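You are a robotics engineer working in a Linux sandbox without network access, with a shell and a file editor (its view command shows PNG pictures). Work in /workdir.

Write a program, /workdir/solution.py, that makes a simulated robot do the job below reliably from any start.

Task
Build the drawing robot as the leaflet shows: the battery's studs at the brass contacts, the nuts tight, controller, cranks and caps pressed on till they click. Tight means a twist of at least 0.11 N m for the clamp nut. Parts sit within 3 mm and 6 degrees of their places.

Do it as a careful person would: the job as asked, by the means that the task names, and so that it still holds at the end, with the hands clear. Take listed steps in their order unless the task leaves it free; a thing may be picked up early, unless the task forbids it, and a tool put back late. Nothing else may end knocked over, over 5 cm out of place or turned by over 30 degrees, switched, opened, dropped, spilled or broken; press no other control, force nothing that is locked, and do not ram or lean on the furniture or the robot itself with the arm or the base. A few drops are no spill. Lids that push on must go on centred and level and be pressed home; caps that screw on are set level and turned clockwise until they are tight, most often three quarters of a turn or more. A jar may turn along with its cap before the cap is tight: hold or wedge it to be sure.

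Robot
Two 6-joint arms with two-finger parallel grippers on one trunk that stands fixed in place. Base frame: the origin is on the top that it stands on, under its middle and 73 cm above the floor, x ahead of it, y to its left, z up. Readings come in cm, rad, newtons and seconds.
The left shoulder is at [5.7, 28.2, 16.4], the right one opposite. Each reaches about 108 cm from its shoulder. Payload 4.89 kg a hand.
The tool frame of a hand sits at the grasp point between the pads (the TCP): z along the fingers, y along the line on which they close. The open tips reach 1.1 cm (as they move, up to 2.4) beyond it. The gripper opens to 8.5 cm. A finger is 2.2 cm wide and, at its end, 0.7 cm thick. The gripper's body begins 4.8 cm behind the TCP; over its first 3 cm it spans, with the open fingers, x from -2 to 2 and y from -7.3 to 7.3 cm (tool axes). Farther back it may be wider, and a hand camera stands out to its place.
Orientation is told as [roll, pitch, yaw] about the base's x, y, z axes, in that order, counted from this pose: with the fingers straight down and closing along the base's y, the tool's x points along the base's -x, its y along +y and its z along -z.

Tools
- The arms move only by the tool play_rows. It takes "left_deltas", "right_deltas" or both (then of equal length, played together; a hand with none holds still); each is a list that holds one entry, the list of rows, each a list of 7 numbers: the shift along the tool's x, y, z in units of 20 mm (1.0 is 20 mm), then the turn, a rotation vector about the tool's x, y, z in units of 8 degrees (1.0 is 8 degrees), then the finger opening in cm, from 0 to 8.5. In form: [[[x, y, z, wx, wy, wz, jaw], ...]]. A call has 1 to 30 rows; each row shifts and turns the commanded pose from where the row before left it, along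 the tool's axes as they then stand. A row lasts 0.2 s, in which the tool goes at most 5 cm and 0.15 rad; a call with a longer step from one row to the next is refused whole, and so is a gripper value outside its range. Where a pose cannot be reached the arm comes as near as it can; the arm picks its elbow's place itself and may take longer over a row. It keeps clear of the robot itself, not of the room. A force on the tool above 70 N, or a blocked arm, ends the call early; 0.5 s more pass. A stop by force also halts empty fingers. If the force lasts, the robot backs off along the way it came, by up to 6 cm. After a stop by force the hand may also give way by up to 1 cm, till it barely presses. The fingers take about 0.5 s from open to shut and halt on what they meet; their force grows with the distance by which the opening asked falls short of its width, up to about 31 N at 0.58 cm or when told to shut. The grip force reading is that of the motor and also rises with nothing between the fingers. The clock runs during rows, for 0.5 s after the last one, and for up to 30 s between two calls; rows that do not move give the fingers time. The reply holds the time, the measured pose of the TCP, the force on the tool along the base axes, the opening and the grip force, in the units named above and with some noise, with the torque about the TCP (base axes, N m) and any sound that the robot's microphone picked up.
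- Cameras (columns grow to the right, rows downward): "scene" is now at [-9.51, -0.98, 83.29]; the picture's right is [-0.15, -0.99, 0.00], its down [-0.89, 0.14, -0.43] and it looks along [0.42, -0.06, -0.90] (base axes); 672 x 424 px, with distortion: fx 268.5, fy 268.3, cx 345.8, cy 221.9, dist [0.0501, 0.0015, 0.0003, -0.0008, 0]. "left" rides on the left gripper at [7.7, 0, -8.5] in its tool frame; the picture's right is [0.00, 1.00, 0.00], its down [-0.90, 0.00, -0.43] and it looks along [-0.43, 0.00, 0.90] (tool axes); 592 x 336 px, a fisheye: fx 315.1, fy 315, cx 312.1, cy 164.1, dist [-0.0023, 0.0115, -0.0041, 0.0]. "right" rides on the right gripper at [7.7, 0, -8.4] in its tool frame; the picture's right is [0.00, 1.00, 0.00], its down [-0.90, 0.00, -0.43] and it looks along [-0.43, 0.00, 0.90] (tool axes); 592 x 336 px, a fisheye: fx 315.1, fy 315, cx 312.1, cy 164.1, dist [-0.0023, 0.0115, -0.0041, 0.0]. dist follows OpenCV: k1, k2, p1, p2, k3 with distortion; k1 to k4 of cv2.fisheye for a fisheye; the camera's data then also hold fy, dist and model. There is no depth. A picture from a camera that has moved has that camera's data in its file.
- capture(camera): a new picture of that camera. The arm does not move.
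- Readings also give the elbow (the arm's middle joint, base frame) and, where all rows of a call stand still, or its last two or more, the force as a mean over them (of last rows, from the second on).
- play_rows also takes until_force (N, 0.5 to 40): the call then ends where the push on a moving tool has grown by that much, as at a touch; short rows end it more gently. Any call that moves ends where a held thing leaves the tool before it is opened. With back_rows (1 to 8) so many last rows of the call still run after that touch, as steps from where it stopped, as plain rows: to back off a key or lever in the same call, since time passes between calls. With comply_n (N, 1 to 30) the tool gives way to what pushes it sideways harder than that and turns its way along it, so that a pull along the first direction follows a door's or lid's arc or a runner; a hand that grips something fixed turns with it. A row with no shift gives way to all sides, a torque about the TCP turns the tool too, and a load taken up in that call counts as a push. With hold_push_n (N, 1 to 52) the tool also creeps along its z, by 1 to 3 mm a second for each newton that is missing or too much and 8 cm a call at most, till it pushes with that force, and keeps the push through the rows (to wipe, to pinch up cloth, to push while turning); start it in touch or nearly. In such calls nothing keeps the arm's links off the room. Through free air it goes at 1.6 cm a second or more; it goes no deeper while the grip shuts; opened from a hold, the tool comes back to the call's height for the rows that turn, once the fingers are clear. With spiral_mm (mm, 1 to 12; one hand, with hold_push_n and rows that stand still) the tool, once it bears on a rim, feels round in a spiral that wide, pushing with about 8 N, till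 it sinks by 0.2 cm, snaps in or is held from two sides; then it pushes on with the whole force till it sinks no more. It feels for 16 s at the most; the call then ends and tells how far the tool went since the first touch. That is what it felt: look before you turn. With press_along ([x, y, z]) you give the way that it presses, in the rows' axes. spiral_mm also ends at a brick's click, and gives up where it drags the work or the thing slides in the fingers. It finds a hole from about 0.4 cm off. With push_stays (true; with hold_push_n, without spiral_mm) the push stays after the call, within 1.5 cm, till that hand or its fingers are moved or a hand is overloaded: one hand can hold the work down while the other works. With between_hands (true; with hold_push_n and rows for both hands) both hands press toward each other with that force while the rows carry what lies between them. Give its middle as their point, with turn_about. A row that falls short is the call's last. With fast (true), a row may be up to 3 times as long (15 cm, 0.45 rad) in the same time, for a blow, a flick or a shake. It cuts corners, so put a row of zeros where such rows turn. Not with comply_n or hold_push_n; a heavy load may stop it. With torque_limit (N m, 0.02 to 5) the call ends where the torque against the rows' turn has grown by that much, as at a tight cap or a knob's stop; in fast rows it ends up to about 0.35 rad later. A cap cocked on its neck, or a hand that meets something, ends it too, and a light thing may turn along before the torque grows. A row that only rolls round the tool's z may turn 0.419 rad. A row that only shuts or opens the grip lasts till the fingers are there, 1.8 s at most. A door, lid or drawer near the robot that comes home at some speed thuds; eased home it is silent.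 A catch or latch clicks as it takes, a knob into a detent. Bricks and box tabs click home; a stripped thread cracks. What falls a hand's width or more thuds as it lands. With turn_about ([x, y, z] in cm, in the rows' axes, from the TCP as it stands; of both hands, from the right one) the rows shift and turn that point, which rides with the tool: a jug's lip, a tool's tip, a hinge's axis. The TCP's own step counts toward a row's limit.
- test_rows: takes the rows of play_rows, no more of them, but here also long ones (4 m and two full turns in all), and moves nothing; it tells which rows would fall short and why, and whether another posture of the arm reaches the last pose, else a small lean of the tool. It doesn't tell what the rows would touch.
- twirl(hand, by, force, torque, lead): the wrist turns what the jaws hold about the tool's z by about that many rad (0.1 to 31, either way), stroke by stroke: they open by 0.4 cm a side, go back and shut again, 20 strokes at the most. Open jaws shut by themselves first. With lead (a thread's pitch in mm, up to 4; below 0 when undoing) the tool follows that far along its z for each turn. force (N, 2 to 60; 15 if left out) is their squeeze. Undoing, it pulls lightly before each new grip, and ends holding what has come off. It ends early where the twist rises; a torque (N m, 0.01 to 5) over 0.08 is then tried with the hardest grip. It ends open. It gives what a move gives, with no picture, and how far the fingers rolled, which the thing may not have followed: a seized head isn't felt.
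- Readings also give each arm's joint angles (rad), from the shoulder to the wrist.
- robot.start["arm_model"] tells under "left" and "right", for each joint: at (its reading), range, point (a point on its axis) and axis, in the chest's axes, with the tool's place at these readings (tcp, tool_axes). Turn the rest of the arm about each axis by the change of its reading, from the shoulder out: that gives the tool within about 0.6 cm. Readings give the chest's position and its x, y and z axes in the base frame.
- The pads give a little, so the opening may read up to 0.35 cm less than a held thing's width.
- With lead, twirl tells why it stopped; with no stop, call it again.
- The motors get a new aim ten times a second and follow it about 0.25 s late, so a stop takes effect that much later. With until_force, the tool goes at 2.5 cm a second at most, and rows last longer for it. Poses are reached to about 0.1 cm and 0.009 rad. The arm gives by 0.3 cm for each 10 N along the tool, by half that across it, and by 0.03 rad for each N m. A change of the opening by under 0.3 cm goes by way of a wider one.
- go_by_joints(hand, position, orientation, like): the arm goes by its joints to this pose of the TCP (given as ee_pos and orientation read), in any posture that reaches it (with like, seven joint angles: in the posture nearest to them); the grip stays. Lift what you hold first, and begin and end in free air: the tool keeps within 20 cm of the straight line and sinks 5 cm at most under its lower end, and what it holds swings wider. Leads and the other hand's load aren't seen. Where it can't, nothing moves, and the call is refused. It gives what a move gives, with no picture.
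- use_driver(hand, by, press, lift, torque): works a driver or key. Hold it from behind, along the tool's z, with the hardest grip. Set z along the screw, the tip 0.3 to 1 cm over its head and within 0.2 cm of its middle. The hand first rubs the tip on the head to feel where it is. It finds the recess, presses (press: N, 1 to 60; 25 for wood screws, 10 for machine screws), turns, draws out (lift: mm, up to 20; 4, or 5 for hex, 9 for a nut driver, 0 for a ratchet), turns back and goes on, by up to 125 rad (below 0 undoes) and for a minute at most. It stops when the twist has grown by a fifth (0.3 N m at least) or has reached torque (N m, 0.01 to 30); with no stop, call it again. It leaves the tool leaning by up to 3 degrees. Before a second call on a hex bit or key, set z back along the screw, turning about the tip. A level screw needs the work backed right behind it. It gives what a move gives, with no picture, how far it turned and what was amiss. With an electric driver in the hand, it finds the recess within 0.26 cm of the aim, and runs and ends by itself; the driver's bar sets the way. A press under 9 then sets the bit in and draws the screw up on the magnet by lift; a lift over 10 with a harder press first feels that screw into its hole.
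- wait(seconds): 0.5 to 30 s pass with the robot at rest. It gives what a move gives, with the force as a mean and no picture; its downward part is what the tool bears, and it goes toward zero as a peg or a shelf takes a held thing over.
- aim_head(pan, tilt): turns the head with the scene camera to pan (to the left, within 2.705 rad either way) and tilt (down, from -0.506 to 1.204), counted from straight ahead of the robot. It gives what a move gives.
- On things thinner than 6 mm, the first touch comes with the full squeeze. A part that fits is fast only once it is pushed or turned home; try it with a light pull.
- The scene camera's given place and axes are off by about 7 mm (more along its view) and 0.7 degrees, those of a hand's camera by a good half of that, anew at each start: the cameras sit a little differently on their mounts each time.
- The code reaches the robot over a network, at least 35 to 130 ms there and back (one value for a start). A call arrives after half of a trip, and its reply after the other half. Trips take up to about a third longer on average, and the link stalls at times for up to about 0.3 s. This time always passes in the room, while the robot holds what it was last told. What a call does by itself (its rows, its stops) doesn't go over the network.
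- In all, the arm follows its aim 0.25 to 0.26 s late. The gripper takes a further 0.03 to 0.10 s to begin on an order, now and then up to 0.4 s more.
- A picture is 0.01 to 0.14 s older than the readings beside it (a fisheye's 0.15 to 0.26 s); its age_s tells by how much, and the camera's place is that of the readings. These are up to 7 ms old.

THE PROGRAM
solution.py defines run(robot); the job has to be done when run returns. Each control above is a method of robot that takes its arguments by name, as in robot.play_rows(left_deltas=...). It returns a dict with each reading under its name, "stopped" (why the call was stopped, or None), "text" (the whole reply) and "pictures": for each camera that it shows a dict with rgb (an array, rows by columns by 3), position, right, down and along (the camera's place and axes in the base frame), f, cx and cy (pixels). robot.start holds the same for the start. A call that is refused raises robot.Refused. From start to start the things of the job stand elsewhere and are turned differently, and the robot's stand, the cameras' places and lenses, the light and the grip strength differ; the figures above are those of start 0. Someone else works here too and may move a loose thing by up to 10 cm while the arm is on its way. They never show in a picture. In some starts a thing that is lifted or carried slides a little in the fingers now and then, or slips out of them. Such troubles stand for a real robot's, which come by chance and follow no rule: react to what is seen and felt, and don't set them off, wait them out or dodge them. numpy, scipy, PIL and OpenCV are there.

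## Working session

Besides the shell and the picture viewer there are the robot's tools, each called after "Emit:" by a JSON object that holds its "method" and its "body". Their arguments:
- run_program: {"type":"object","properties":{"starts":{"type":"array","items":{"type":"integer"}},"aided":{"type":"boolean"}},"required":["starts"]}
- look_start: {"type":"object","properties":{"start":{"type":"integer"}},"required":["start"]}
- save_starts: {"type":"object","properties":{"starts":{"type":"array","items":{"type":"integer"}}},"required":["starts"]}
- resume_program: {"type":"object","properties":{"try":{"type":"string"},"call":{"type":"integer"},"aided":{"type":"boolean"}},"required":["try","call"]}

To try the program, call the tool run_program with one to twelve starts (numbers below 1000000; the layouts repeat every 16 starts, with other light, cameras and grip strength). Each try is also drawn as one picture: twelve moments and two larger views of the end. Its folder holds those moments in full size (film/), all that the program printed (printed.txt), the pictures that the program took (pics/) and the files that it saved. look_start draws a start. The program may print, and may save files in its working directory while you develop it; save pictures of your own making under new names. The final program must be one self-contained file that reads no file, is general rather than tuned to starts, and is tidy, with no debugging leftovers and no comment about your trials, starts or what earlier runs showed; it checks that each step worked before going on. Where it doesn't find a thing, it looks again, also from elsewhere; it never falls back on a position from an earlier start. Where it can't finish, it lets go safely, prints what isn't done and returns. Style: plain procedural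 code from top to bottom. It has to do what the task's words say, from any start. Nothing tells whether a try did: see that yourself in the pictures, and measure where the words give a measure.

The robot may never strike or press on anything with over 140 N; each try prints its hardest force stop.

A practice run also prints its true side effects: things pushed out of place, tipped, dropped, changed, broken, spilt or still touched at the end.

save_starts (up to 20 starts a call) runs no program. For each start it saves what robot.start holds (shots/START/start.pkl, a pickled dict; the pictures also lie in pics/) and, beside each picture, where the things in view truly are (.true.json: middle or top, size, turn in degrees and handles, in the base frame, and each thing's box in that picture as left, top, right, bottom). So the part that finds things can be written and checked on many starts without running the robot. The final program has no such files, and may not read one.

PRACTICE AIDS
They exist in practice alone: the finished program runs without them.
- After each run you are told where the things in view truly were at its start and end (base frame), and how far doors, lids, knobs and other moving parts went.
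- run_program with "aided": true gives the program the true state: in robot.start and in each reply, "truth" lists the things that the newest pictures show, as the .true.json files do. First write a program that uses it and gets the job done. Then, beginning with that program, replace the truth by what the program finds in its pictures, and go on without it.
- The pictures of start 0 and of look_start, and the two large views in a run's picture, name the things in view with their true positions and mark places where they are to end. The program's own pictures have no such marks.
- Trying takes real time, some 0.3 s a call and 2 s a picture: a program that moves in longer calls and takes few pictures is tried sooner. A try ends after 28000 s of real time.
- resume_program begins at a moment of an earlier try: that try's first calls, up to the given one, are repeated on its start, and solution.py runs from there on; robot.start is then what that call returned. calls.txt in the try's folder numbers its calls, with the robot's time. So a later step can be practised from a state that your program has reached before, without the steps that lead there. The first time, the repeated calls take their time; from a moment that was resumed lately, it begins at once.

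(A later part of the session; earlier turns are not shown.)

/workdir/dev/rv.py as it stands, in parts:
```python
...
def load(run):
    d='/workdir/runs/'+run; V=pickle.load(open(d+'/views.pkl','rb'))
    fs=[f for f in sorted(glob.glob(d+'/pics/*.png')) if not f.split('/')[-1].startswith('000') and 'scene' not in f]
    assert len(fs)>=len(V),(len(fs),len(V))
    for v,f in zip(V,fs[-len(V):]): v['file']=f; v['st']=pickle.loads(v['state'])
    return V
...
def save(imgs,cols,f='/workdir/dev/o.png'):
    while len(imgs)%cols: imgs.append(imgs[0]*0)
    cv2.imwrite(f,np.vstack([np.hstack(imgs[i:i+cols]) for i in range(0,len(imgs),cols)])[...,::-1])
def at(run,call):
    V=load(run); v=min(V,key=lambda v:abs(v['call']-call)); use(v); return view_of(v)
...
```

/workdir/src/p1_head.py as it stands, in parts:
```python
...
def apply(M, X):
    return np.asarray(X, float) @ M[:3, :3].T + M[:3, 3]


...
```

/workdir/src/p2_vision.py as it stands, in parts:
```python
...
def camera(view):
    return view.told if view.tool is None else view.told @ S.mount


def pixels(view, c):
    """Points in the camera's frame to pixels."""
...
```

```bash
cd /workdir/dev && cat > t59.py <<'EOF'
from rv import *
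R=pickle.load(open('t58.pkl','rb')); imgs=[]
for kind,k in (('far',6),('pre',6),('placed',6)):
    r=sorted([x for x in R if x[2]=='battery' and x[3]==kind],key=lambda x:x[6]-x[7])
    for x in (r[:3]+r[len(r)//2::6])[:k]:
        w=at(x[0],x[1]); uv=pixels(w,apply(inv(camera(w))@x[4][0],(0,0,0.8))); z=2 if kind=='far' else 1
        im=cv2.resize(cv2.getRectSubPix(w.rgb,(130//z,130//z),tuple(map(float,uv))),(260,260),interpolation=cv2.INTER_CUBIC)
        cv2.putText(im,'%s %.2f %.2f'%(kind,x[6],x[7]),(2,12),0,0.45,(255,255,0)); imgs.append(im)
save(imgs,6)
EOF
python3 t59.py
```

```text
(no output)
```

View /workdir/dev/o.png

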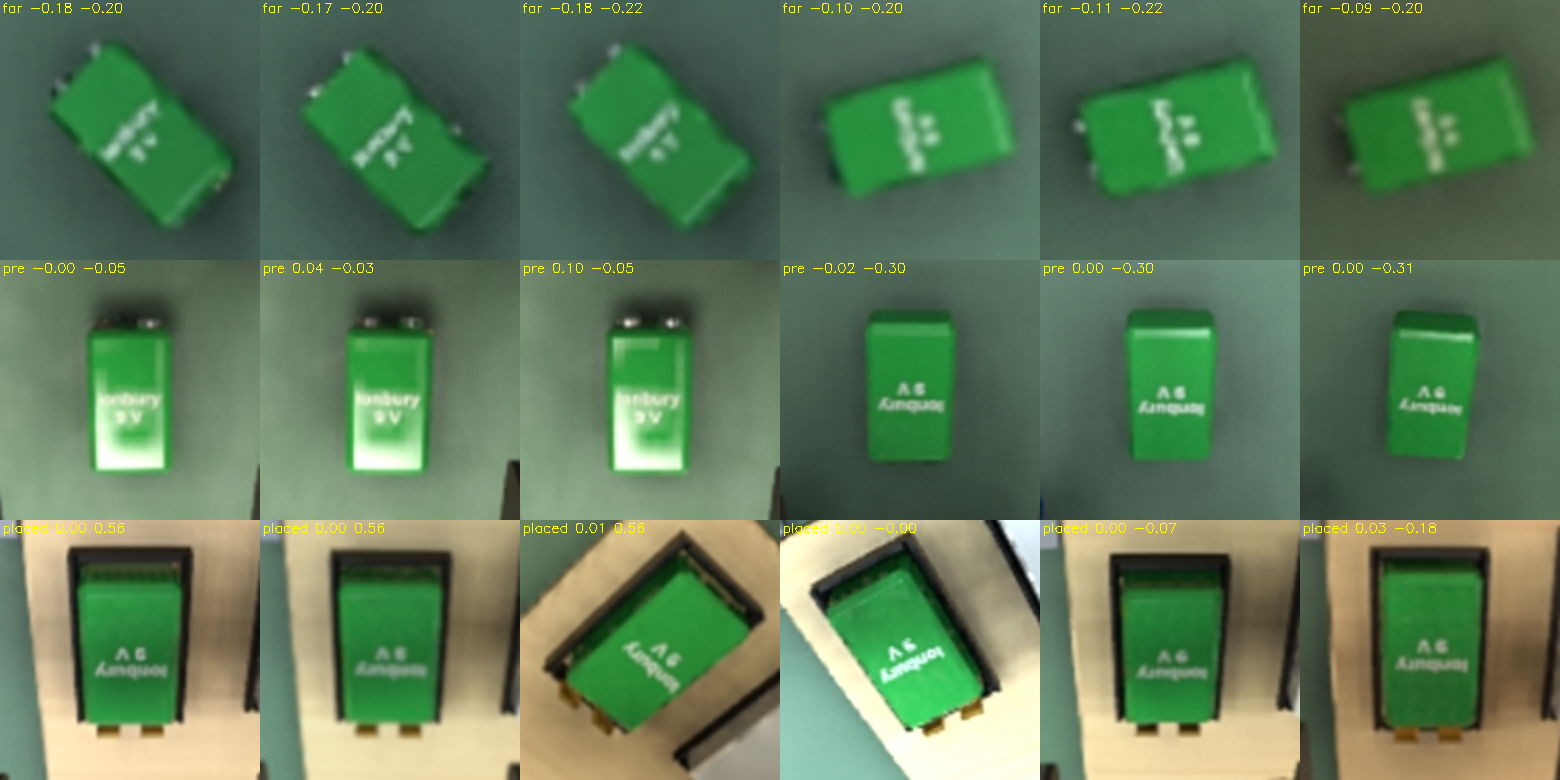

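```bash
cd /workdir/src && ls -la && wc -l p*.py && cat build.py && cat ed.py
```

```text
total 116
drwxr-xr-x  2 agent agent  4096 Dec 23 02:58 .
drwxr-xr-x 10 agent agent  4096 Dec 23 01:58 ..
-rw-r--r--  1 agent agent   794 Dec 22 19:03 build.py
-rw-r--r--  1 agent agent   158 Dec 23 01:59 ed.py
-rw-r--r--  1 agent agent   936 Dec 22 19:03 exp1.py
-rw-r--r--  1 agent agent  1196 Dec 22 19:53 exp2.py
-rw-r--r--  1 agent agent  2351 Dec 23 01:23 exp3.py
-rw-r--r--  1 agent agent  1018 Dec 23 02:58 exp4.py
-rw-r--r--  1 agent agent  9087 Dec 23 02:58 p1_head.py
-rw-r--r--  1 agent agent 23837 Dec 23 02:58 p2_vision.py
-rw-r--r--  1 agent agent 11131 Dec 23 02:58 p3_arm.py
-rw-r--r--  1 agent agent 32753 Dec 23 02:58 p4_job.py
-rw-r--r--  1 agent agent  2994 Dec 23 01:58 p5_dev.py
  216 p1_head.py
  428 p2_vision.py
  243 p3_arm.py
  694 p4_job.py
   58 p5_dev.py
 1639 total
import sys,base64,glob,re
# usage: build.py [final] [exp=exp1.py] [stop=name] [resume=runs/xxx:call]
a=dict(x.split('=',1) if '=' in x else (x,1) for x in sys.argv[1:])
s=''.join(open('/workdir/src/'+f).read() for f in ('p1_head.py','p2_vision.py','p3_arm.py','p4_job.py'))
if 'final' in a:
    s=''.join(l for l in s.splitlines(True) if not l.rstrip().endswith('#D'))
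else:
    s+=open('/workdir/src/p5_dev.py').read()+'STOP_AFTER=%r\n'%a.get('stop')
    if 'resume' in a:
        d,c=a['resume'].split(':'); s+='RESUME=(%s,%r)\n'%(c,base64.b64encode(open(f'/workdir/runs/{d}/cp_{c}.pkl','rb').read()))
    else: s+='RESUME=None\n'
    if 'exp' in a: s+=open('/workdir/src/'+a['exp']).read()
open('/workdir/solution.py','w').write(s); compile(s,'s','exec'); print(len(s.splitlines()),'lines')
def sub(f, a, b, n=1):
    f='/workdir/src/'+f; s=open(f).read(); assert s.count(a)>=1,(f,a); open(f,'w').write(s.replace(a,b) if n==0 else s.replace(a,b,n))
```

```bash
cd /workdir/src && cat p1_head.py
```

```text
"""Builds the drawing robot from its kit with one arm, guided by the hand camera and by touch.

Lengths are in cm and poses are 4x4 matrices in the robot's base frame. A step that cannot be
finished raises RuntimeError, which run() turns into a safe stop and a report.
"""
from itertools import islice, product, takewhile
from types import SimpleNamespace

import cv2
import numpy as np
from numpy.linalg import inv, norm
from scipy.optimize import minimize
from scipy.spatial.transform import Rotation

S = SimpleNamespace()  # the robot, its latest readings and what is known about the kit


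# ---------------------------------------------------------------- geometry

UP = np.array([0.0, 0.0, 1.0])
DOWN = np.diag([-1.0, 1.0, -1.0])


def rx(a):
    return np.array([[1, 0, 0], [0, np.cos(a), -np.sin(a)], [0, np.sin(a), np.cos(a)]])


def ry(a):
    return np.array([[np.cos(a), 0, np.sin(a)], [0, 1, 0], [-np.sin(a), 0, np.cos(a)]])


def rz(a):
    return np.array([[np.cos(a), -np.sin(a), 0], [np.sin(a), np.cos(a), 0], [0, 0, 1]])


def wrap(a):
    return (a + np.pi) % (2 * np.pi) - np.pi


def pose(R=np.eye(3), p=(0, 0, 0)):
    M = np.eye(4)
    M[:3, :3], M[:3, 3] = R, p
    return M


def flat(x, y, z, yaw=0.0):
    return pose(rz(yaw), (x, y, z))


def small_move(v):
    return pose(Rotation.from_rotvec(v[3:]).as_matrix(), v[:3])


def shifted(M, d):
    return pose(M[:3, :3], M[:3, 3] + d)


def apply(M, X):
    return np.asarray(X, float) @ M[:3, :3].T + M[:3, 3]


def rotvec(R):
    return Rotation.from_matrix(R).as_rotvec()


def yaw_of(M):
    return np.arctan2(M[1, 0], M[0, 0])


def gap(A, B):
    return norm(A[:2, 3] - B[:2, 3])


# ---------------------------------------------------------------- the kit's shapes

# OTHER is any colour not named here. Borders with METAL or FINGER are too unsteady to measure by.
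OTHER, MAT, WOOD, BLACK, BLUE, ORANGE, RED, YELLOW, PURPLE, GREEN, WHITE, METAL, FINGER, BRIGHT = range(14)
HUES = {  # hue, its tolerance, least and most saturation
    MAT: (140, 30, 0.13, 0.41), WOOD: (36, 22, 0.2, 0.5), BLUE: (222, 22, 0.35, 2), ORANGE: (28, 12, 0.47, 2),
    RED: (1, 14, 0.42, 2), YELLOW: (54, 14, 0.42, 2), PURPLE: (270, 26, 0.22, 2), GREEN: (132, 22, 0.43, 2),
}
MAT_RGB = np.array([0.425, 0.55, 0.467])
MAT_HALF = np.array([38.0, 15.0])
MAT_TOP = 0.9
PLATE_TOP = 1.78
CRANK = 5.5
LINK = 11.5


def box(colour, x, y, z0, z1, a, b, hole=(0, 0)):
    return [colour, 0, x, y, z0, z1, a, b, *hole]


def rod(colour, x, y, z0, z1, r, hole=0):
    return [colour, 1, x, y, z0, z1, r, r, hole, hole]


def servo_shape(c):
    return [box(c, 0, 0, 0.6, 3.56, 0.96, 1.97), box(BLACK, 0, 0, 0, 0.6, 0.96, 1.97),
            box(c, 0, 0, 2.76, 2.93, 0.94, 2.64), rod(c, 0, -1, 3.56, 3.95, 0.85),
            box(METAL, 0, 0, 0.7, 2.3, 0.97, 1.4), rod(METAL, 0, -1, 3.95, 4.8, 0.33)]


def crank_shape(c, pin):
    return [box(c, 0, 0, 0, 1, 0.85, 0.85), box(c, CRANK / 2, 0, 0.05, 0.94, CRANK / 2, 0.675),
            rod(c, CRANK, 0, 0.05, 0.94, 0.88), rod(METAL, CRANK, 0, 0.94, pin, 0.26)]


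def link_shape(c):
    return [rod(c, 0, 0, 0, 0.99, 0.9, 0.32), rod(c, LINK, 0, 0, 0.99, 1.35, 0.85),
            box(c, 5.5, 0, 0.06, 0.88, 4.9, 0.585)]


def cap_shape(c):
    return [rod(c, 0, 0, 0, 1.11, 0.795), rod(c, 0, 0, 1.11, 1.3, 0.5)]


def finger_reach(opening):
    return 2.42 - 5.7 * (1 - np.sqrt(1 - ((opening / 2 - 0.6) / 5.7) ** 2))


def gripper_shape(opening):
    y, tip = opening / 2, finger_reach(opening)
    return ([box(FINGER, 0, s * (y + 0.45), tip - 4.2, tip + 0.1, 1.25, 0.55) for s in (-1, 1)]
            + [box(FINGER, 0, s * (y + 1.1), -8, tip - 2.6, 1.4, 1.15) for s in (-1, 1)]
            + [box(FINGER, 0, s * (y / 2 + 3), -8, tip - 4.6, 2, 2.4) for s in (-1, 1)]
            + [box(FINGER, 0, 0, -8, -4.6, 2.2, 4)])


NUT = [rod(RED, 0, 0, 0.3, 1.4, 1.09), rod(RED, 0, 0, 0, 0.3, 0.8)]

# Each thing is a list of solids; the first one has its main colour. The base's origin is on top of its plate.
SHAPES = {
    'base': [box(WOOD, 0, 0, MAT_TOP - PLATE_TOP, 0, 9.44, 9.44), box(BLACK, 0, -5.59, 0, 0.42, 3.03, 3.03, (2.75, 2.75)),
             box(BLACK, 6.6, -5.19, 0, 0.72, 1.64, 2.78, (1.355, 2.505)), box(BLACK, -6.6, -5.19, 0, 0.58, 0.5, 1.3),
             box(BLUE, -3, 6.01, 0, 1.2, 1.345, 2.345, (1.06, 2.06)), box(ORANGE, 3, 6.01, 0, 1.2, 1.345, 2.345, (1.06, 2.06)),
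             box(METAL, 6.6, -2.65, 0, 1.45, 1.1, 0.15)]
            + [rod(METAL, x, 7.25, z0, z1, r) for x in (-6.1, 6.1) for z0, z1, r in ((0, 3.55, 0.66), (3.55, 5.32, 0.26))]
            + [box(METAL, x, y, -0.88, -0.05, 1.4, 1.4) for x in (-9, 9) for y in (-9, 9)],
    'mat': [box(MAT, 0, 0, -MAT_TOP, 0, *MAT_HALF)],
    'tile': [box(WHITE, 0, 0, 0, 1.18, 2.65, 2.65)],
    'battery': [box(GREEN, 0, -0.17, 0, 1.6, 1.25, 2.2), box(METAL, 0, 2.23, 0.45, 1.25, 1.0, 0.2)],
    'controller': [box(PURPLE, 0, 0, 1.1, 1.17, 1.3, 2.3), box(BLACK, 0, 0, 0, 1.1, 1.3, 2.3),
                   box(METAL, 0, 0.4, 1.17, 1.4, 0.6, 0.6), box(METAL, 0, -1.8, 1.17, 1.7, 0.55, 0.45)],
    'orange servo': servo_shape(ORANGE), 'blue servo': servo_shape(BLUE),
    'bar': [box(BLACK, 0, 0, 0, 0.99, 7.1, 0.885)],
    'first nut': NUT, 'second nut': NUT,
    'orange crank': crank_shape(ORANGE, 3.9), 'blue crank': crank_shape(BLUE, 2.9),
    'spacer': [rod(YELLOW, 0, 0, 0, 1, 0.9, 0.32)],
    'carriage': [rod(WHITE, 0, 0, 0, 0.42, 1.69, 0.53), rod(WHITE, 0, 0, 0.42, 3.8, 1.25, 0.53),
                 rod(WHITE, 0, 0, 3.8, 5.72, 0.8, 0.53), rod(WHITE, 0, 0, 5.72, 5.97, 0.68, 0.53)],
    'blue link': link_shape(BLUE), 'orange link': link_shape(ORANGE),
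    'pen': [rod(PURPLE, 0, 0, 1, 8.6, 0.5), rod(WHITE, 0, 0, 8.6, 9.4, 0.5), rod(METAL, 0, 0, 0, 1, 0.3)],
    'pen stand': [rod(OTHER, 0, 0, 0, 3, 1.3, 0.55)],
    'orange cap': cap_shape(ORANGE), 'blue cap': cap_shape(BLUE),
}

# grip: the point between the finger tips; across: the turns of the tool that close it on flat sides (none for a
# round part); alike: how many turns leave the part the same; marked: where its last solid, which tells its ends apart, sits.
PARTS = {name: SimpleNamespace(grip=np.array(grip, float), width=width, across=np.radians(across), alike=alike, marked=marked)
         for name, grip, width, across, alike, marked in (
             ('tile', (0, 0, 0.55), 5.4, (0, 90, 180, 270), 4, None),
             ('battery', (0, -0.17, 0.9), 2.6, (90, 270), 1, 'side'),
             ('controller', (0, 0, 0.2), 2.6, (90, 270), 1, 'top'),
             ('orange servo', (0, -0.3, 1.9), 2.0, (90, 270), 1, 'top'),
             ('blue servo', (0, -0.3, 1.9), 2.0, (90, 270), 1, 'top'),
             ('bar', (0, 0, 0.15), 1.8, (0, 180), 2, None),
             ('first nut', (0, 0, 0.35), 2.3, (), 0, 'below'),
             ('second nut', (0, 0, 0.35), 2.3, (), 0, 'below'),
             ('orange crank', (2.15, 0, 0.15), 1.4, (0, 180), 1, 'side'),
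             ('blue crank', (2.15, 0, 0.15), 1.4, (0, 180), 1, 'side'),
             ('spacer', (0, 0, 0.2), 1.8, (), 0, None),
             ('carriage', (0, 0, 1.8), 2.5, (), 0, None),
             ('blue link', (6.2, 0, 0.12), 1.2, (0, 180), 1, None),
             ('orange link', (6.2, 0, 0.12), 1.2, (0, 180), 1, None),
             ('pen', (0, 0, 6.4), 1.0, (), 0, None),
             ('orange cap', (0, 0, 0.33), 1.6, (), 0, 'below'),
             ('blue cap', (0, 0, 0.33), 1.6, (), 0, 'below'))}
REVERSIBLE = ('tile', 'battery', 'bar', 'spacer', 'blue link', 'orange link')  # the same either way up


def shape_of(name, M):
    """A thing's solids at pose M: a pen that stands upright on the mat is in its stand."""
    in_stand = name == 'pen' and M[2, 2] > 0.95 and M[2, 3] < MAT_TOP + 0.5
    return SHAPES[name] + SHAPES['pen stand'] * bool(in_stand)


def corners(solids):
    return np.array([(x + i * a, y + j * b, z) for _, _, x, y, z0, z1, a, b, _, _ in solids
                     for i in (-1, 1) for j in (-1, 1) for z in (z0, z1)])


def middle_of(name):
    body = corners([solid for solid in SHAPES[name] if solid[0] != METAL])
    return (body.min(0) + body.max(0)) / 2


def surface(name):
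    """Points all over a part."""
    t, points = np.radians(np.arange(0, 360, 9)), []
    for _, is_round, x, y, z0, z1, a, b, _, _ in SHAPES[name]:
        ring = np.c_[np.cos(t), np.sin(t)]
        ring = ring if is_round else ring / np.abs(ring).max(1, keepdims=True)
        points += [np.c_[ring * (a, b) + (x, y), np.full(len(t), z)] for z in np.linspace(z0, z1, int((z1 - z0) / 0.6) + 2)]
    return np.vstack(points)


def distance_to(solids, M, points):
    """How far each point is from a thing, counting the space under an upright thing as part of it."""
    X, s = apply(inv(M), points)[:, None], np.array(solids, float)
    out = np.abs(X[..., :2] - s[:, 2:4])
    aside = np.where(s[:, 1] > 0, norm(out, axis=2) - s[:, 6], norm(np.maximum(out - s[:, 6:8], 0), axis=2))
    above = X[..., 2] - s[:, 5] if M[2, 2] > 0.9 else np.maximum(X[..., 2] - s[:, 5], s[:, 4] - X[..., 2])
    return np.where(aside > 0, np.hypot(aside, np.maximum(above, 0)), above).min(1)
```

```bash
cd /workdir/src && cat p2_vision.py
```

```text
# ---------------------------------------------------------------- pictures

def ramp(x):
    return np.clip(0.5 + x, 0, 1)


def colour_maps(rgb):
    """How well each pixel matches each colour, after balancing the picture on the green mat."""
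    img = cv2.GaussianBlur(rgb, (0, 0), 0.7)
    h, s, v = cv2.split(cv2.cvtColor(img, cv2.COLOR_RGB2HSV))
    on_mat = (h > 82) & (h < 175) & (s > 0.13) & (s < 0.34) & (v > 0.22)
    gain = MAT_RGB / np.median(img[on_mat], axis=0) if on_mat.mean() > 0.005 else np.ones(3)
    balanced = np.minimum(img * gain / gain.min(), 1).astype(np.float32)
    h, s, v = cv2.split(cv2.cvtColor(balanced, cv2.COLOR_RGB2HSV))
    green, v = balanced[..., 1], v * gain.min()
    s = s / (1.24 - 0.6 * green)  # in bright light all colours pale, and the warm ones turn yellow
    maps = np.zeros((BRIGHT + 1,) + h.shape, np.float32)
    maps[BRIGHT] = img[..., 1]
    lit = ramp((v - 0.11) / 0.06)
    for c, (hue, spread, least, most) in HUES.items():
        off = np.abs((h - hue - (c in (WOOD, ORANGE, YELLOW)) * (62 - hue) * green ** 4 + 180) % 360 - 180)
        maps[c] = ramp((spread - off) / 8) * ramp((s - least) / 0.08) * ramp((most - s) / 0.08) * lit
    maps[BLACK] = ramp((0.36 - v) / 0.16) * np.maximum(1 - lit, ramp((0.4 - s) / 0.2)) * (1 - maps[MAT] * ramp((v - 0.18) / 0.1))
    maps[WHITE] = ramp((0.21 - s) / 0.08) * ramp((v - 0.2) / 0.16) * (1 - maps[MAT])
    return (maps * 255).astype(np.uint8)


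def make_view(picture, tool=None, opening=0.0):
    u, _, vt = np.linalg.svd(np.array([picture['right'], picture['down'], picture['along']], float).T)
    rgb = picture['rgb'].astype(np.float32) / 255
    K = np.array([[picture['f'], 0, picture['cx']], [0, picture['fy'], picture['cy']], [0, 0, 1]])
    return SimpleNamespace(told=pose(u @ vt, picture['position']), K=K, dist=np.array(picture['dist'], float),
                           fisheye=picture['model'] == 'fisheye', maps=colour_maps(rgb),
                           light=cv2.GaussianBlur(rgb ** 2.2, (0, 0), 0.7), tool=tool, opening=opening)


def camera(view):
    return view.told if view.tool is None else view.told @ S.mount


def pixels(view, c):
    """Points in the camera's frame to pixels."""
    d, r = view.dist, np.maximum(np.hypot(c[..., 0], c[..., 1]), 1e-9)
    if view.fisheye:
        t = np.arctan2(r, c[..., 2])
        s = t * np.polyval([*d[::-1], 1], t * t) / r
        x, y = c[..., 0] * s, c[..., 1] * s
    else:
        z = np.maximum(c[..., 2], 1e-3)
        x, y, r2 = c[..., 0] / z, c[..., 1] / z, (r / z) ** 2
        k = np.polyval([d[4], d[1], d[0], 1], r2)
        x, y = x * k + 2 * d[2] * x * y + d[3] * (r2 + 2 * x * x), y * k + d[2] * (r2 + 2 * y * y) + 2 * d[3] * x * y
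    return np.stack([view.K[0, 0] * x + view.K[0, 2], view.K[1, 1] * y + view.K[1, 2]], -1)


def sight(view, uv):
    """Pixels of a hand camera to directions in its frame."""
    n = cv2.fisheye.undistortPoints(np.asarray(uv, float).reshape(-1, 1, 2), view.K, view.dist).reshape(-1, 2)
    d = np.c_[n, np.ones(len(n))]
    return d / norm(d, axis=1, keepdims=True)


def slab(o, d, low, high):
    a, b = (low - o) / d, (high - o) / d
    return np.minimum(a, b), np.maximum(a, b)


def span(o, d, is_round, a, b):
    if is_round:
        square = d[0] ** 2 + d[1] ** 2
        mid = -(o[0] * d[0] + o[1] * d[1]) / square
        rest = mid ** 2 - (o[0] ** 2 + o[1] ** 2 - a * a) / square
        half = np.where(rest > 0, np.sqrt(np.abs(rest)), -1e3)
        return mid - half, mid + half
    (x0, x1), (y0, y1) = slab(o[0], d[0], -a, a), slab(o[1], d[1], -b, b)
    return np.maximum(x0, y0), np.minimum(x1, y1)


def cast(things, rays):
    """Depth, colour and index of the first thing on each ray; things are (solids, pose seen from the eye)."""
    depth, colour, index = np.full(len(rays), 1e3), np.zeros(len(rays), int), np.full(len(rays), -1)
    for i, (solids, M) in enumerate(things):
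        eye, d = -M[:3, :3].T @ M[:3, 3], (rays @ M[:3, :3]).T + 1e-9
        for c, is_round, x, y, z0, z1, a, b, hole_a, hole_b in solids:
            o = eye - [x, y, 0]
            (t0, t1), (u0, u1) = span(o, d, is_round, a, b), slab(o[2], d[2], z0, z1)
            t0, t1 = np.maximum(t0, u0), np.minimum(t1, u1)
            if hole_a:
                h0, h1 = span(o, d, is_round, hole_a, hole_b)
                t0 = np.where((h0 < t0) & (t0 < h1), h1, t0)
            hit = (t0 < t1) & (t0 > 0) & (t0 < depth)
            depth[hit], colour[hit], index[hit] = t0[hit], c, i
    return depth, colour, index


def surroundings(view, but):
    """All known things but one, and last the fingers, seen from the camera."""
    from_base = inv(camera(view))
    known = list(S.world.items()) + ([(S.held, view.tool @ S.grip)] if S.held else [])
    things = [(shape_of(name, M), from_base @ M) for name, M in known if name != but]
    return things + [(gripper_shape(view.opening), from_base @ view.tool)]


# ---------------------------------------------------------------- measuring a thing by its outline

def edge_points(solids, eye, step):
    """Points on the solids' edges and silhouettes, each with the edge's direction."""
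    lines = []
    for c, is_round, x, y, z0, z1, *halves in solids:
        for a, b in (halves[:2], halves[2:]):
            if c == METAL or not a:
                continue
            if is_round:
                t = np.linspace(0, 2 * np.pi, int(2 * np.pi * a / step) + 1)
                rim = a * np.c_[np.cos(t), np.sin(t)]
                e = eye[:2] - [x, y]
                t = np.arctan2(e[1], e[0]) + np.array([-1, 1]) * np.arccos(min(1, a / norm(e)))
                uprights = a * np.c_[np.cos(t), np.sin(t)]
            else:
                uprights = np.array([(a, b), (-a, b), (-a, -b), (a, -b)])
                rim = np.vstack([np.linspace(p, q, int(norm(q - p) / step) + 2) for p, q in zip(uprights, np.roll(uprights, -1, 0))])
            lines += [np.c_[rim + [x, y], np.full(len(rim), z)] for z in (z0, z1)]
            lines += [np.linspace([*(p + [x, y]), z0], [*(p + [x, y]), z1], int((z1 - z0) / step) + 2) for p in uprights]
    points, steps = np.vstack([(v[1:] + v[:-1]) / 2 for v in lines]), np.vstack([np.diff(v, axis=0) for v in lines])
    keep = norm(steps, axis=1) > 1e-6
    return points[keep], steps[keep] / norm(steps[keep], axis=1, keepdims=True)


def outline(view, name, M):
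    """The visible colour borders of a thing: points on it, their normals in the picture and the colours on either side."""
    solids, M = shape_of(name, M), inv(camera(view)) @ M
    X, along = edge_points(solids, inv(M)[:3, 3], 0.25 if name == 'base' else 0.12)
    c = apply(M, X)
    uv = pixels(view, c)
    t = pixels(view, apply(M, X + 0.02 * along)) - uv
    n = np.c_[-t[:, 1], t[:, 0]] / (norm(t, axis=1, keepdims=True) + 1e-12)
    ok = (c[:, 2] > 1) & (uv > 4).all(1) & (uv < np.array(view.maps.shape[:0:-1]) - 5).all(1)
    X, c, uv, n = X[ok], c[ok], uv[ok], n[ok]
    if not len(X):
        return X, n, np.zeros((2, 0), int)
    rays = np.vstack([c / norm(c, axis=1, keepdims=True), sight(view, uv - 0.9 * n), sight(view, uv + 0.9 * n)])
    depth, colour, index = (a.reshape(3, -1) for a in cast([(solids, M)] + surroundings(view, name), rays))
    ok = (depth[0] > norm(c, axis=1) - 0.06) & (colour[1] != colour[2]) & (colour[1:] < METAL).all(0) & (index[1:] == 0).any(0)
    return X[ok], n[ok], colour[1:, ok]


def nearest_borders(view, uv, n, sides, reach):
    """For each outline pixel the best matching colour change along its normal, and how good a match it is."""
    s = np.arange(-reach - 4.5, reach + 4.51, 0.5)
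    grid = (uv[:, None] + s[None, :, None] * n[:, None]).astype(np.float32)
    light = cv2.remap(view.light, grid[..., 0], grid[..., 1], cv2.INTER_CUBIC, borderMode=cv2.BORDER_REPLICATE)
    change = norm(light[:, 2:] - light[:, :-2], axis=2)[:, 7:-7] / (2.2 * (light.mean((1, 2))[:, None] + 0.01) ** 0.55)
    col, row = np.clip(np.rint(grid).astype(int), 0, np.array(view.maps.shape[:0:-1]) - 1).transpose(2, 0, 1)
    side = (view.maps[sides[0, :, None], row, col].astype(np.float32) - view.maps[sides[1, :, None], row, col]) / 255
    flips = np.array([side[:, j:len(s) - 16 + j] - side[:, 16 - j:len(s) - j] for j in range(7)])
    flips = np.clip(flips / np.where((sides == OTHER).any(0), 0.8, 1.1)[:, None], 0, 1)
    match, s = flips.max(0) * np.minimum(change / 0.04, 1), s[8:-8]
    peak = (change[:, 1:-1] >= change[:, :-2]) & (change[:, 1:-1] > change[:, 2:])
    score = (match * (0.3 + flips.mean(0)) * change ** 0.3 * np.exp(-0.5 * (s / reach) ** 2))[:, 1:-1] * peak
    i, j = np.arange(len(uv)), score.argmax(1) + 1
    a, b, c = change[i, j - 1], change[i, j], change[i, j + 1]
    offset = s[j] + 0.25 * np.clip((a - c) / np.minimum(a - 2 * b + c, -1e-9), -1, 1)
    return uv + offset[:, None] * n, match[i, j] * (score.max(1) > 0)


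def fit(views, name, guess, doubt, reaches=(9, 5, 3, 2), mount_doubt=(0,) * 6):
    """Moves a guessed pose until the thing's outline lies on the pictures' colour borders.

    doubt is how far the guess may be off along and about the thing's own axes; with mount_doubt the camera's
    seat on the hand is fitted too. Returns the pose and the share of the outline that was found.
    """
    doubt, x, mount = np.r_[doubt, mount_doubt], np.zeros(12), S.mount
    free, share = np.flatnonzero(doubt), 0.0
    zoom = np.clip(18 / norm(camera(views[0])[:3, 3] - guess[:3, 3]), 1, 1.7)

    def misses(x):
        M, seat = guess @ small_move(x[:6]), mount @ small_move(x[6:])
        return np.concatenate([((pixels(v, apply(inv(v.told @ seat) @ M, X)) - uv) * n).sum(1) for v, X, n, uv, _ in seen])

    for reach in np.rint(np.multiply(reaches, zoom)):
        seen, M = [], guess @ small_move(x[:6])
        for view in views:
            X, n, sides = outline(view, name, M)
            if len(X) >= 12:
                seen.append((view, X, n, *nearest_borders(view, pixels(view, apply(inv(camera(view)) @ M, X)), n, sides, reach)))
        if not seen:
            return guess, 0.0
        weight, miss = np.concatenate([entry[-1] for entry in seen]), misses(x)
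        J = np.array([(misses(x + 1e-4 * np.eye(12)[k]) - miss) / 1e-4 for k in free]).T
        step, left = np.zeros(len(free)), miss
        for width in reach * np.array([1, 0.7, 0.5, 0.4, 0.4]):
            w = 0.5 * weight / (1 + (left / width) ** 2) ** 2
            step = -np.linalg.solve(J.T @ (J * w[:, None]) + np.diag(doubt[free] ** -2.0), J.T @ (w * miss) + x[free] / doubt[free] ** 2)
            left = miss + J @ step
        x[free] += step
        S.mount = mount @ small_move(x[6:])
        share = np.mean((weight > 0.25) & (np.abs(left) < 1.3 * zoom))
    return guess @ small_move(x[:6]), share


# ---------------------------------------------------------------- finding a thing in a picture

def plane_grid(low, high, cell, z):
    x, y = np.meshgrid(np.arange(low[0], high[0], cell), np.arange(low[1], high[1], cell))
    return np.stack([x, y, np.full_like(x, z)], -1)


def from_above(view, points, colour):
    """A colour map laid out on a grid of points."""
    uv = pixels(view, apply(inv(camera(view)), points)).astype(np.float32)
    return cv2.remap(view.maps[colour], uv[..., 0], uv[..., 1], cv2.INTER_LINEAR).astype(np.float32) / 255


def match_colours(view, draw, centre, radius, yaws, cell, z):
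    """Slides a drawing over the picture as seen from above and returns the best score and pose.

    draw(M) gives a grid of points and, for each colour, the weights that a thing at pose M would have on it.
    """
    best = (-1.0, None)
    for yaw in yaws:
        M = flat(*centre, z, yaw)
        grid, weights = draw(M)
        pad = int(radius / cell)
        wide = plane_grid(grid[0, 0] - pad * cell, grid[-1, -1] + (pad + 0.5) * cell, cell, z)
        score = sum(cv2.matchTemplate(from_above(view, wide, c), w.astype(np.float32), cv2.TM_CCORR) for c, w in weights.items())
        row, col = np.unravel_index(score.argmax(), score.shape)
        if score[row, col] > best[0]:
            best = (score[row, col], shifted(M, [(col - pad) * cell, (row - pad) * cell, 0]))
    return best


def contrast(inside, outside):
    return inside / max(inside.sum(), 1) - outside / max(outside.sum(), 1)


def find_base(view, centre, radius):
    """The base: a square in the middle of the mat, whose dark frames tell which way round it lies."""
    eye = camera(view)[:3, 3]

    def draw_mat(M):
        grid = plane_grid(M[:2, 3] - 20, M[:2, 3] + 20, 0.6, PLATE_TOP)
        out = np.abs(apply(inv(M), grid)[..., :2]).max(2) - 9.5
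        return grid, {MAT: contrast((out > 0) & (out < 4), out < 0)}

    def draw_frames(M):
        grid = plane_grid(M[:2, 3] - 13, M[:2, 3] + 13, 0.2, PLATE_TOP)
        shown = cast([(SHAPES['base'], shifted(M, -eye))], grid.reshape(-1, 3) - eye)[1].reshape(grid.shape[:2])
        return grid, {BRIGHT: contrast(shown == WOOD, np.isin(shown, (BLACK, BLUE, ORANGE)))}

    score, M = match_colours(view, draw_mat, centre, radius, np.radians(np.arange(0, 90, 3)), 0.6, PLATE_TOP)
    S.dbg0 = score  #D
    if score < 0.4:
        return None
    yaws = yaw_of(M) + np.radians(np.add.outer([0, 90, 180, 270], [-4, -2, 0, 2, 4]).ravel())
    score, M = match_colours(view, draw_frames, M[:2, 3], 1.6, yaws, 0.2, PLATE_TOP)
    S.dbg = score  #D
    return M if score > 0.1 else None


def marking_seen(view, name, M):
    """How clearly the thing that tells a part's ends apart shows where this pose puts it."""
    solids, from_part = SHAPES[name], inv(camera(view)) @ M
    _, _, x, y, z0, z1, a, b, _, _ = solids[-1]
    if PARTS[name].marked == 'top':
        uv = pixels(view, apply(from_part, plane_grid((-0.7, y - 0.6), (0.71, min(y + 0.7, -0.2)), 0.07, solids[0][5]).clip(-1.9 if y > -1.5 else -2.1)))
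        shade = np.sqrt(np.abs(cv2.remap(view.light, *uv.astype(np.float32).transpose(2, 0, 1), cv2.INTER_LINEAR)))
        return 10 * norm(np.gradient(shade, axis=(0, 1)), axis=0).mean() / (shade.mean() + 0.02)
    mark = np.stack(np.meshgrid(x + np.linspace(-a, a, 7) * 0.7, y + np.linspace(-b, b, 7) * 0.7, np.linspace(z0 + 0.1, z1 - 0.1, 7)), -1).reshape(1, -1, 3)
    _, shown, index = cast([(solids, from_part)] + surroundings(view, name), apply(from_part, mark[0]))
    usual = np.maximum(from_above(view, apply(M, mark), solids[0][0]), from_above(view, apply(M, mark), MAT))[0]
    return np.mean((shown == METAL) * (index == 0) * (0.65 - usual))


def in_full_view(view, name, M):
    c = apply(inv(camera(view)) @ M, edge_points(SHAPES[name], UP + 30, 0.5)[0])
    uv = pixels(view, c)
    hidden = cast(surroundings(view, name)[-1:], c)[2] >= 0
    return (uv > 2).all() and (uv < np.array(view.maps.shape[:0:-1]) - 3).all() and hidden.mean() < 0.15


def taken(name, M):
    """Whether another known thing fills this spot."""
    inside = apply(M, [(0, 0, 0.3), middle_of(name)])
    return any(distance_to(SHAPES[other], P, inside).min() < 0.1 for other, P in S.world.items() if other != name)


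def find_part(view, name, z=MAT_TOP):
    """Every place in the picture where a part of this colour and shape stands upright, best first."""
    solids, part, eye, cell = SHAPES[name], PARTS[name], camera(view)[:3, 3], 0.2
    colour, body = solids[0][0], corners(solids)
    middle = middle_of(name)
    centred = pose(p=-middle * [1, 1, 0])

    def draw(M):
        ends = apply(M @ centred, body)
        ends = eye + (ends - eye) * ((eye[2] - z) / np.maximum(eye[2] - ends[:, 2:], 0.3 * (eye[2] - z)))
        grid = plane_grid(ends.min(0) - 0.7, ends.max(0) + 0.7, cell, z)
        things = [(shape_of(name, M), shifted(M @ centred, -eye))]
        _, shown, index = (a.reshape(grid.shape[:2]) for a in cast(things, grid.reshape(-1, 3) - eye))
        rim = cv2.dilate((index >= 0).astype(np.uint8), np.ones((5, 5))) > (index >= 0)
        return grid, {colour: contrast(shown == colour, rim)}

    area = apply(S.world['mat'], plane_grid((-MAT_HALF[0] - 10, -MAT_HALF[1] - 10), (MAT_HALF[0] + 10, MAT_HALF[1] + 3), cell, z - MAT_TOP))
    blobs = from_above(view, area, colour) > 0.5
    count, labels, stats, _ = cv2.connectedComponentsWithStats(cv2.morphologyEx(blobs.astype(np.uint8), cv2.MORPH_OPEN, np.ones((2, 2))))
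    found = []
    for k in range(1, count):
        spot = area[labels == k]
        centre = eye + (spot.mean(0) - eye) * (1 - middle[2] / (eye[2] - z))
        expected = (draw(flat(*centre[:2], z))[1][colour] > 0).sum() if norm(centre[:2] - eye[:2]) < 1.3 * (eye[2] - z) else 0
        if not 0.25 * expected < stats[k, cv2.CC_STAT_AREA] < 2.5 * expected:
            continue
        yaws = np.arange(0, 2 * np.pi / part.alike - 0.01, np.radians(7.5)) if part.alike else [yaw_of(S.world['mat'])]
        score, M = match_colours(view, draw, centre[:2], 3, yaws, cell, z)
        if score > 0.3 and in_full_view(view, name, M @ centred) and not taken(name, M @ centred):
            M, share = measure(view, name, M @ centred)
            found.append((score + share + 0.3 * (name == 'pen'), share, M))
    return [(score, M) for score, share, M in sorted(found, key=lambda f: -f[0]) if share > 0.45]


def measure(view, name, guess):
    """The exact pose of a part that stands upright near a guessed one, and the share of its outline that was found."""
    doubt = (1, 1, 0, 0, 0, 0.2 * (PARTS[name].alike > 0))
    fits = [fit([view], name, guess, doubt)]
    if PARTS[name].marked not in ('top', 'side'):
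        return fits[0]
    middle = pose(p=middle_of(name) * [1, 1, 0])
    fits.append(fit([view], name, fits[0][0] @ middle @ flat(0, 0, 0, np.pi) @ inv(middle), doubt, (5, 3, 2)))
    S.dbg = [(round(f[1], 2), round(float(marking_seen(view, name, f[0])), 2)) for f in fits]  #D
    return max(fits, key=lambda f: f[1] + marking_seen(view, name, f[0]))


# ---------------------------------------------------------------- finding a part that has fallen

def strange_pixels(view, name):
    """On a coarse grid of a picture: the rays, the depth of what is known, the colour maps, and how much each ray
    shows a colour of this part that nothing known accounts for."""
    maps = view.maps[:, ::2, ::2] / 255
    rays = sight(view, 2.0 * np.indices(maps.shape[1:])[::-1].reshape(2, -1).T)
    depth, shown, _ = (a.reshape(maps.shape[1:]) for a in cast(surroundings(view, name), rays))
    strange = np.zeros(maps.shape[1:])
    for c in [SHAPES[name][0][0]] + [BLACK] * (name == 'controller'):
        known = np.isin(shown, (c, FINGER) + (METAL,) * (c in (WHITE, BLACK, ORANGE, YELLOW)) + (OTHER,) * (c in (WHITE, BLACK)))
        strange = np.maximum(strange, maps[c] * (1 - cv2.dilate(known.astype(np.uint8), np.ones((3, 3)))))
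    return rays.reshape(*depth.shape, 3), depth, maps, cv2.morphologyEx(strange, cv2.MORPH_OPEN, np.ones((2, 2)))


def strange_spots(view, name):
    """Where on the mat a picture shows an unexplained patch that could be this part."""
    rays, depth, _, strange = strange_pixels(view, name)
    count, labels = cv2.connectedComponents(cv2.dilate((strange > 0.5).astype(np.uint8), np.ones((3, 3))))
    a, b, c = np.sort(np.ptp(corners(SHAPES[name][:1] if 'link' not in name else SHAPES[name]), axis=0))
    spots = []
    for k in range(1, count):
        patch = (labels == k) & (strange > 0.5) & (depth < 100)
        area = (depth[patch] ** 2).sum() * (2 / view.K[0, 0]) ** 2
        if area > 0.15 * a * c:
            spots.append((area / (b * c), apply(camera(view), (rays[patch] * (depth[patch, None] - a / 2)).mean(0))))
    return [spot for _, spot in sorted(spots, key=lambda s: abs(np.log(s[0])))]


def hollow_seen(view, name, M):
    """For a nut or cap: above 0 where the end in sight is as this pose has it, the lower one hollow, the upper one plain."""
    colour, _, _, _, _, top, r, *_ = SHAPES[name][0]
    eye = apply(inv(M), camera(view)[:3, 3]) - middle_of(name)
    rings = apply(M, [[(k * r * np.cos(a), k * r * np.sin(a), top * (eye[2] > 0)) for a in range(12)] for k in (0.2, 0.65)])
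    inner, outer = (from_above(view, rings, colour) * from_above(view, rings, BRIGHT)).mean(1)
    return -eye[2] / norm(eye) * (np.clip(1 - inner / (outer + 0.01), 0, 0.5) - 0.2)


def find_fallen(views, name, spot):
    """The pose of a part that lies anyhow near a spot, from pictures taken from several sides, and a score up to 1."""
    solids, part, middle = SHAPES[name], PARTS[name], middle_of(name)
    body = edge_points(solids, UP + 30, 0.5)[0]
    radius = norm(body - middle, axis=1).max() * 1.2 + 1.2
    patches, A, b = [], np.eye(3) * 0.01, spot * 0.01
    for view in views:
        rays, depth, maps, strange = strange_pixels(view, name)
        near = norm(np.cross(rays, apply(inv(camera(view)), spot)), axis=2) < radius
        if strange[near].sum() > 10:
            way = camera(view)[:3, :3] @ np.average(rays[near], axis=0, weights=strange[near])
            aside = np.eye(3) - np.outer(way, way) / (way @ way)
            A, b = A + aside, b + aside @ camera(view)[:3, 3]
            maps[METAL] = np.clip(1 - maps[solids[0][0]] - maps[MAT] - 0.7 * maps[WOOD], 0, 1)
            near &= np.indices(near.shape).sum(0) % int(near.sum() / 2000 + 1) == 0
            patches.append((inv(camera(view)), rays[near], depth[near], maps[:, near], strange[near]))
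    if len(patches) < 2:
        return 0.0, None

    def overlap(M):
        both = either = 0
        for from_base, rays, known, maps, strange in patches:
            depth, shown, index = cast([(solids, from_base @ M)], rays)
            on = (index == 0) & (depth < known + 0.3)
            both, either = both + maps[shown[on], np.flatnonzero(on)].sum(), either + on.sum() + strange[~on].sum()
        return both / either / max(1, 0.7 + MAT_TOP - apply(M, body)[:, 2].min())

    def improved(M):
        def moved(x):
            return M @ pose(p=middle) @ small_move(np.r_[0.2 * radius * x[:3], 0.4 * x[3:]]) @ pose(p=-middle)
        options = dict(initial_simplex=np.vstack([np.zeros(6), np.eye(6) * 0.7]), maxfev=160)
        return moved(minimize(lambda x: -overlap(moved(x)), np.zeros(6), method='Nelder-Mead', options=options).x)

    def levelled(M):
        """The nearest pose in which the part rests on a face."""
        up = M[2, :3]
        M = M if part.alike else M @ flat(0, 0, 0, np.arctan2(up[1], up[0]))
        up = M[2, :3]
        face = np.sign(up) * (np.abs(up) == np.abs(up).max())
        return M @ pose(p=middle) @ pose(Rotation.align_vectors([up], [face])[0].as_matrix()) @ pose(p=-middle)

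    sides = [np.eye(3), rx(np.pi / 2)] + [rx(np.pi)] * (name not in REVERSIBLE)
    seeds, found = [], []
    for side in sides + [rx(-np.pi / 2), ry(np.pi / 2), ry(-np.pi / 2)] * (part.alike > 0):
        turns = [rz(yaw) @ side for yaw in np.radians(np.arange(0, 360, 10))]
        poses = sorted((pose(R, np.linalg.solve(A, b) - R @ middle) for R in turns), key=overlap, reverse=True)
        seeds += [poses[0], next(M for M in poses if norm(rotvec(M[:3, :3] @ poses[0][:3, :3].T)) > 1.2)]
    turning = 0.3 * np.array([1, 1, part.alike > 0])
    for M in sorted(map(improved, seeds), key=overlap, reverse=True)[:6]:
        free = fit(views, name, M, (1, 1, 1, *turning), (12, 7, 5, 3, 2))
        M = levelled(free[0])
        for (M, share), bonus in ((free, 0), (fit(views, name, M, (1, 1, 1, *turning * np.rint(np.abs(M[2, :3]))), (7, 4, 3, 2)), 0.04)):
            bonus += 0.2 * sum(hollow_seen(view, name, M) for view in views) if part.marked == 'below' else 0
            bonus -= 0.15 * np.clip(room(apply(M, body), [name]), 0, 0.5)
            found.append(((2 * overlap(M) + share) / 3 + bonus + 0.02 * M[2, 2], M))
    S.dbg = sorted([(round(float(f[0]), 2), int(np.degrees(np.arccos(np.clip(f[1][2, 2], -1, 1))))) for f in found])[::-1]  #D
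    return max(found, key=lambda f: f[0])
```

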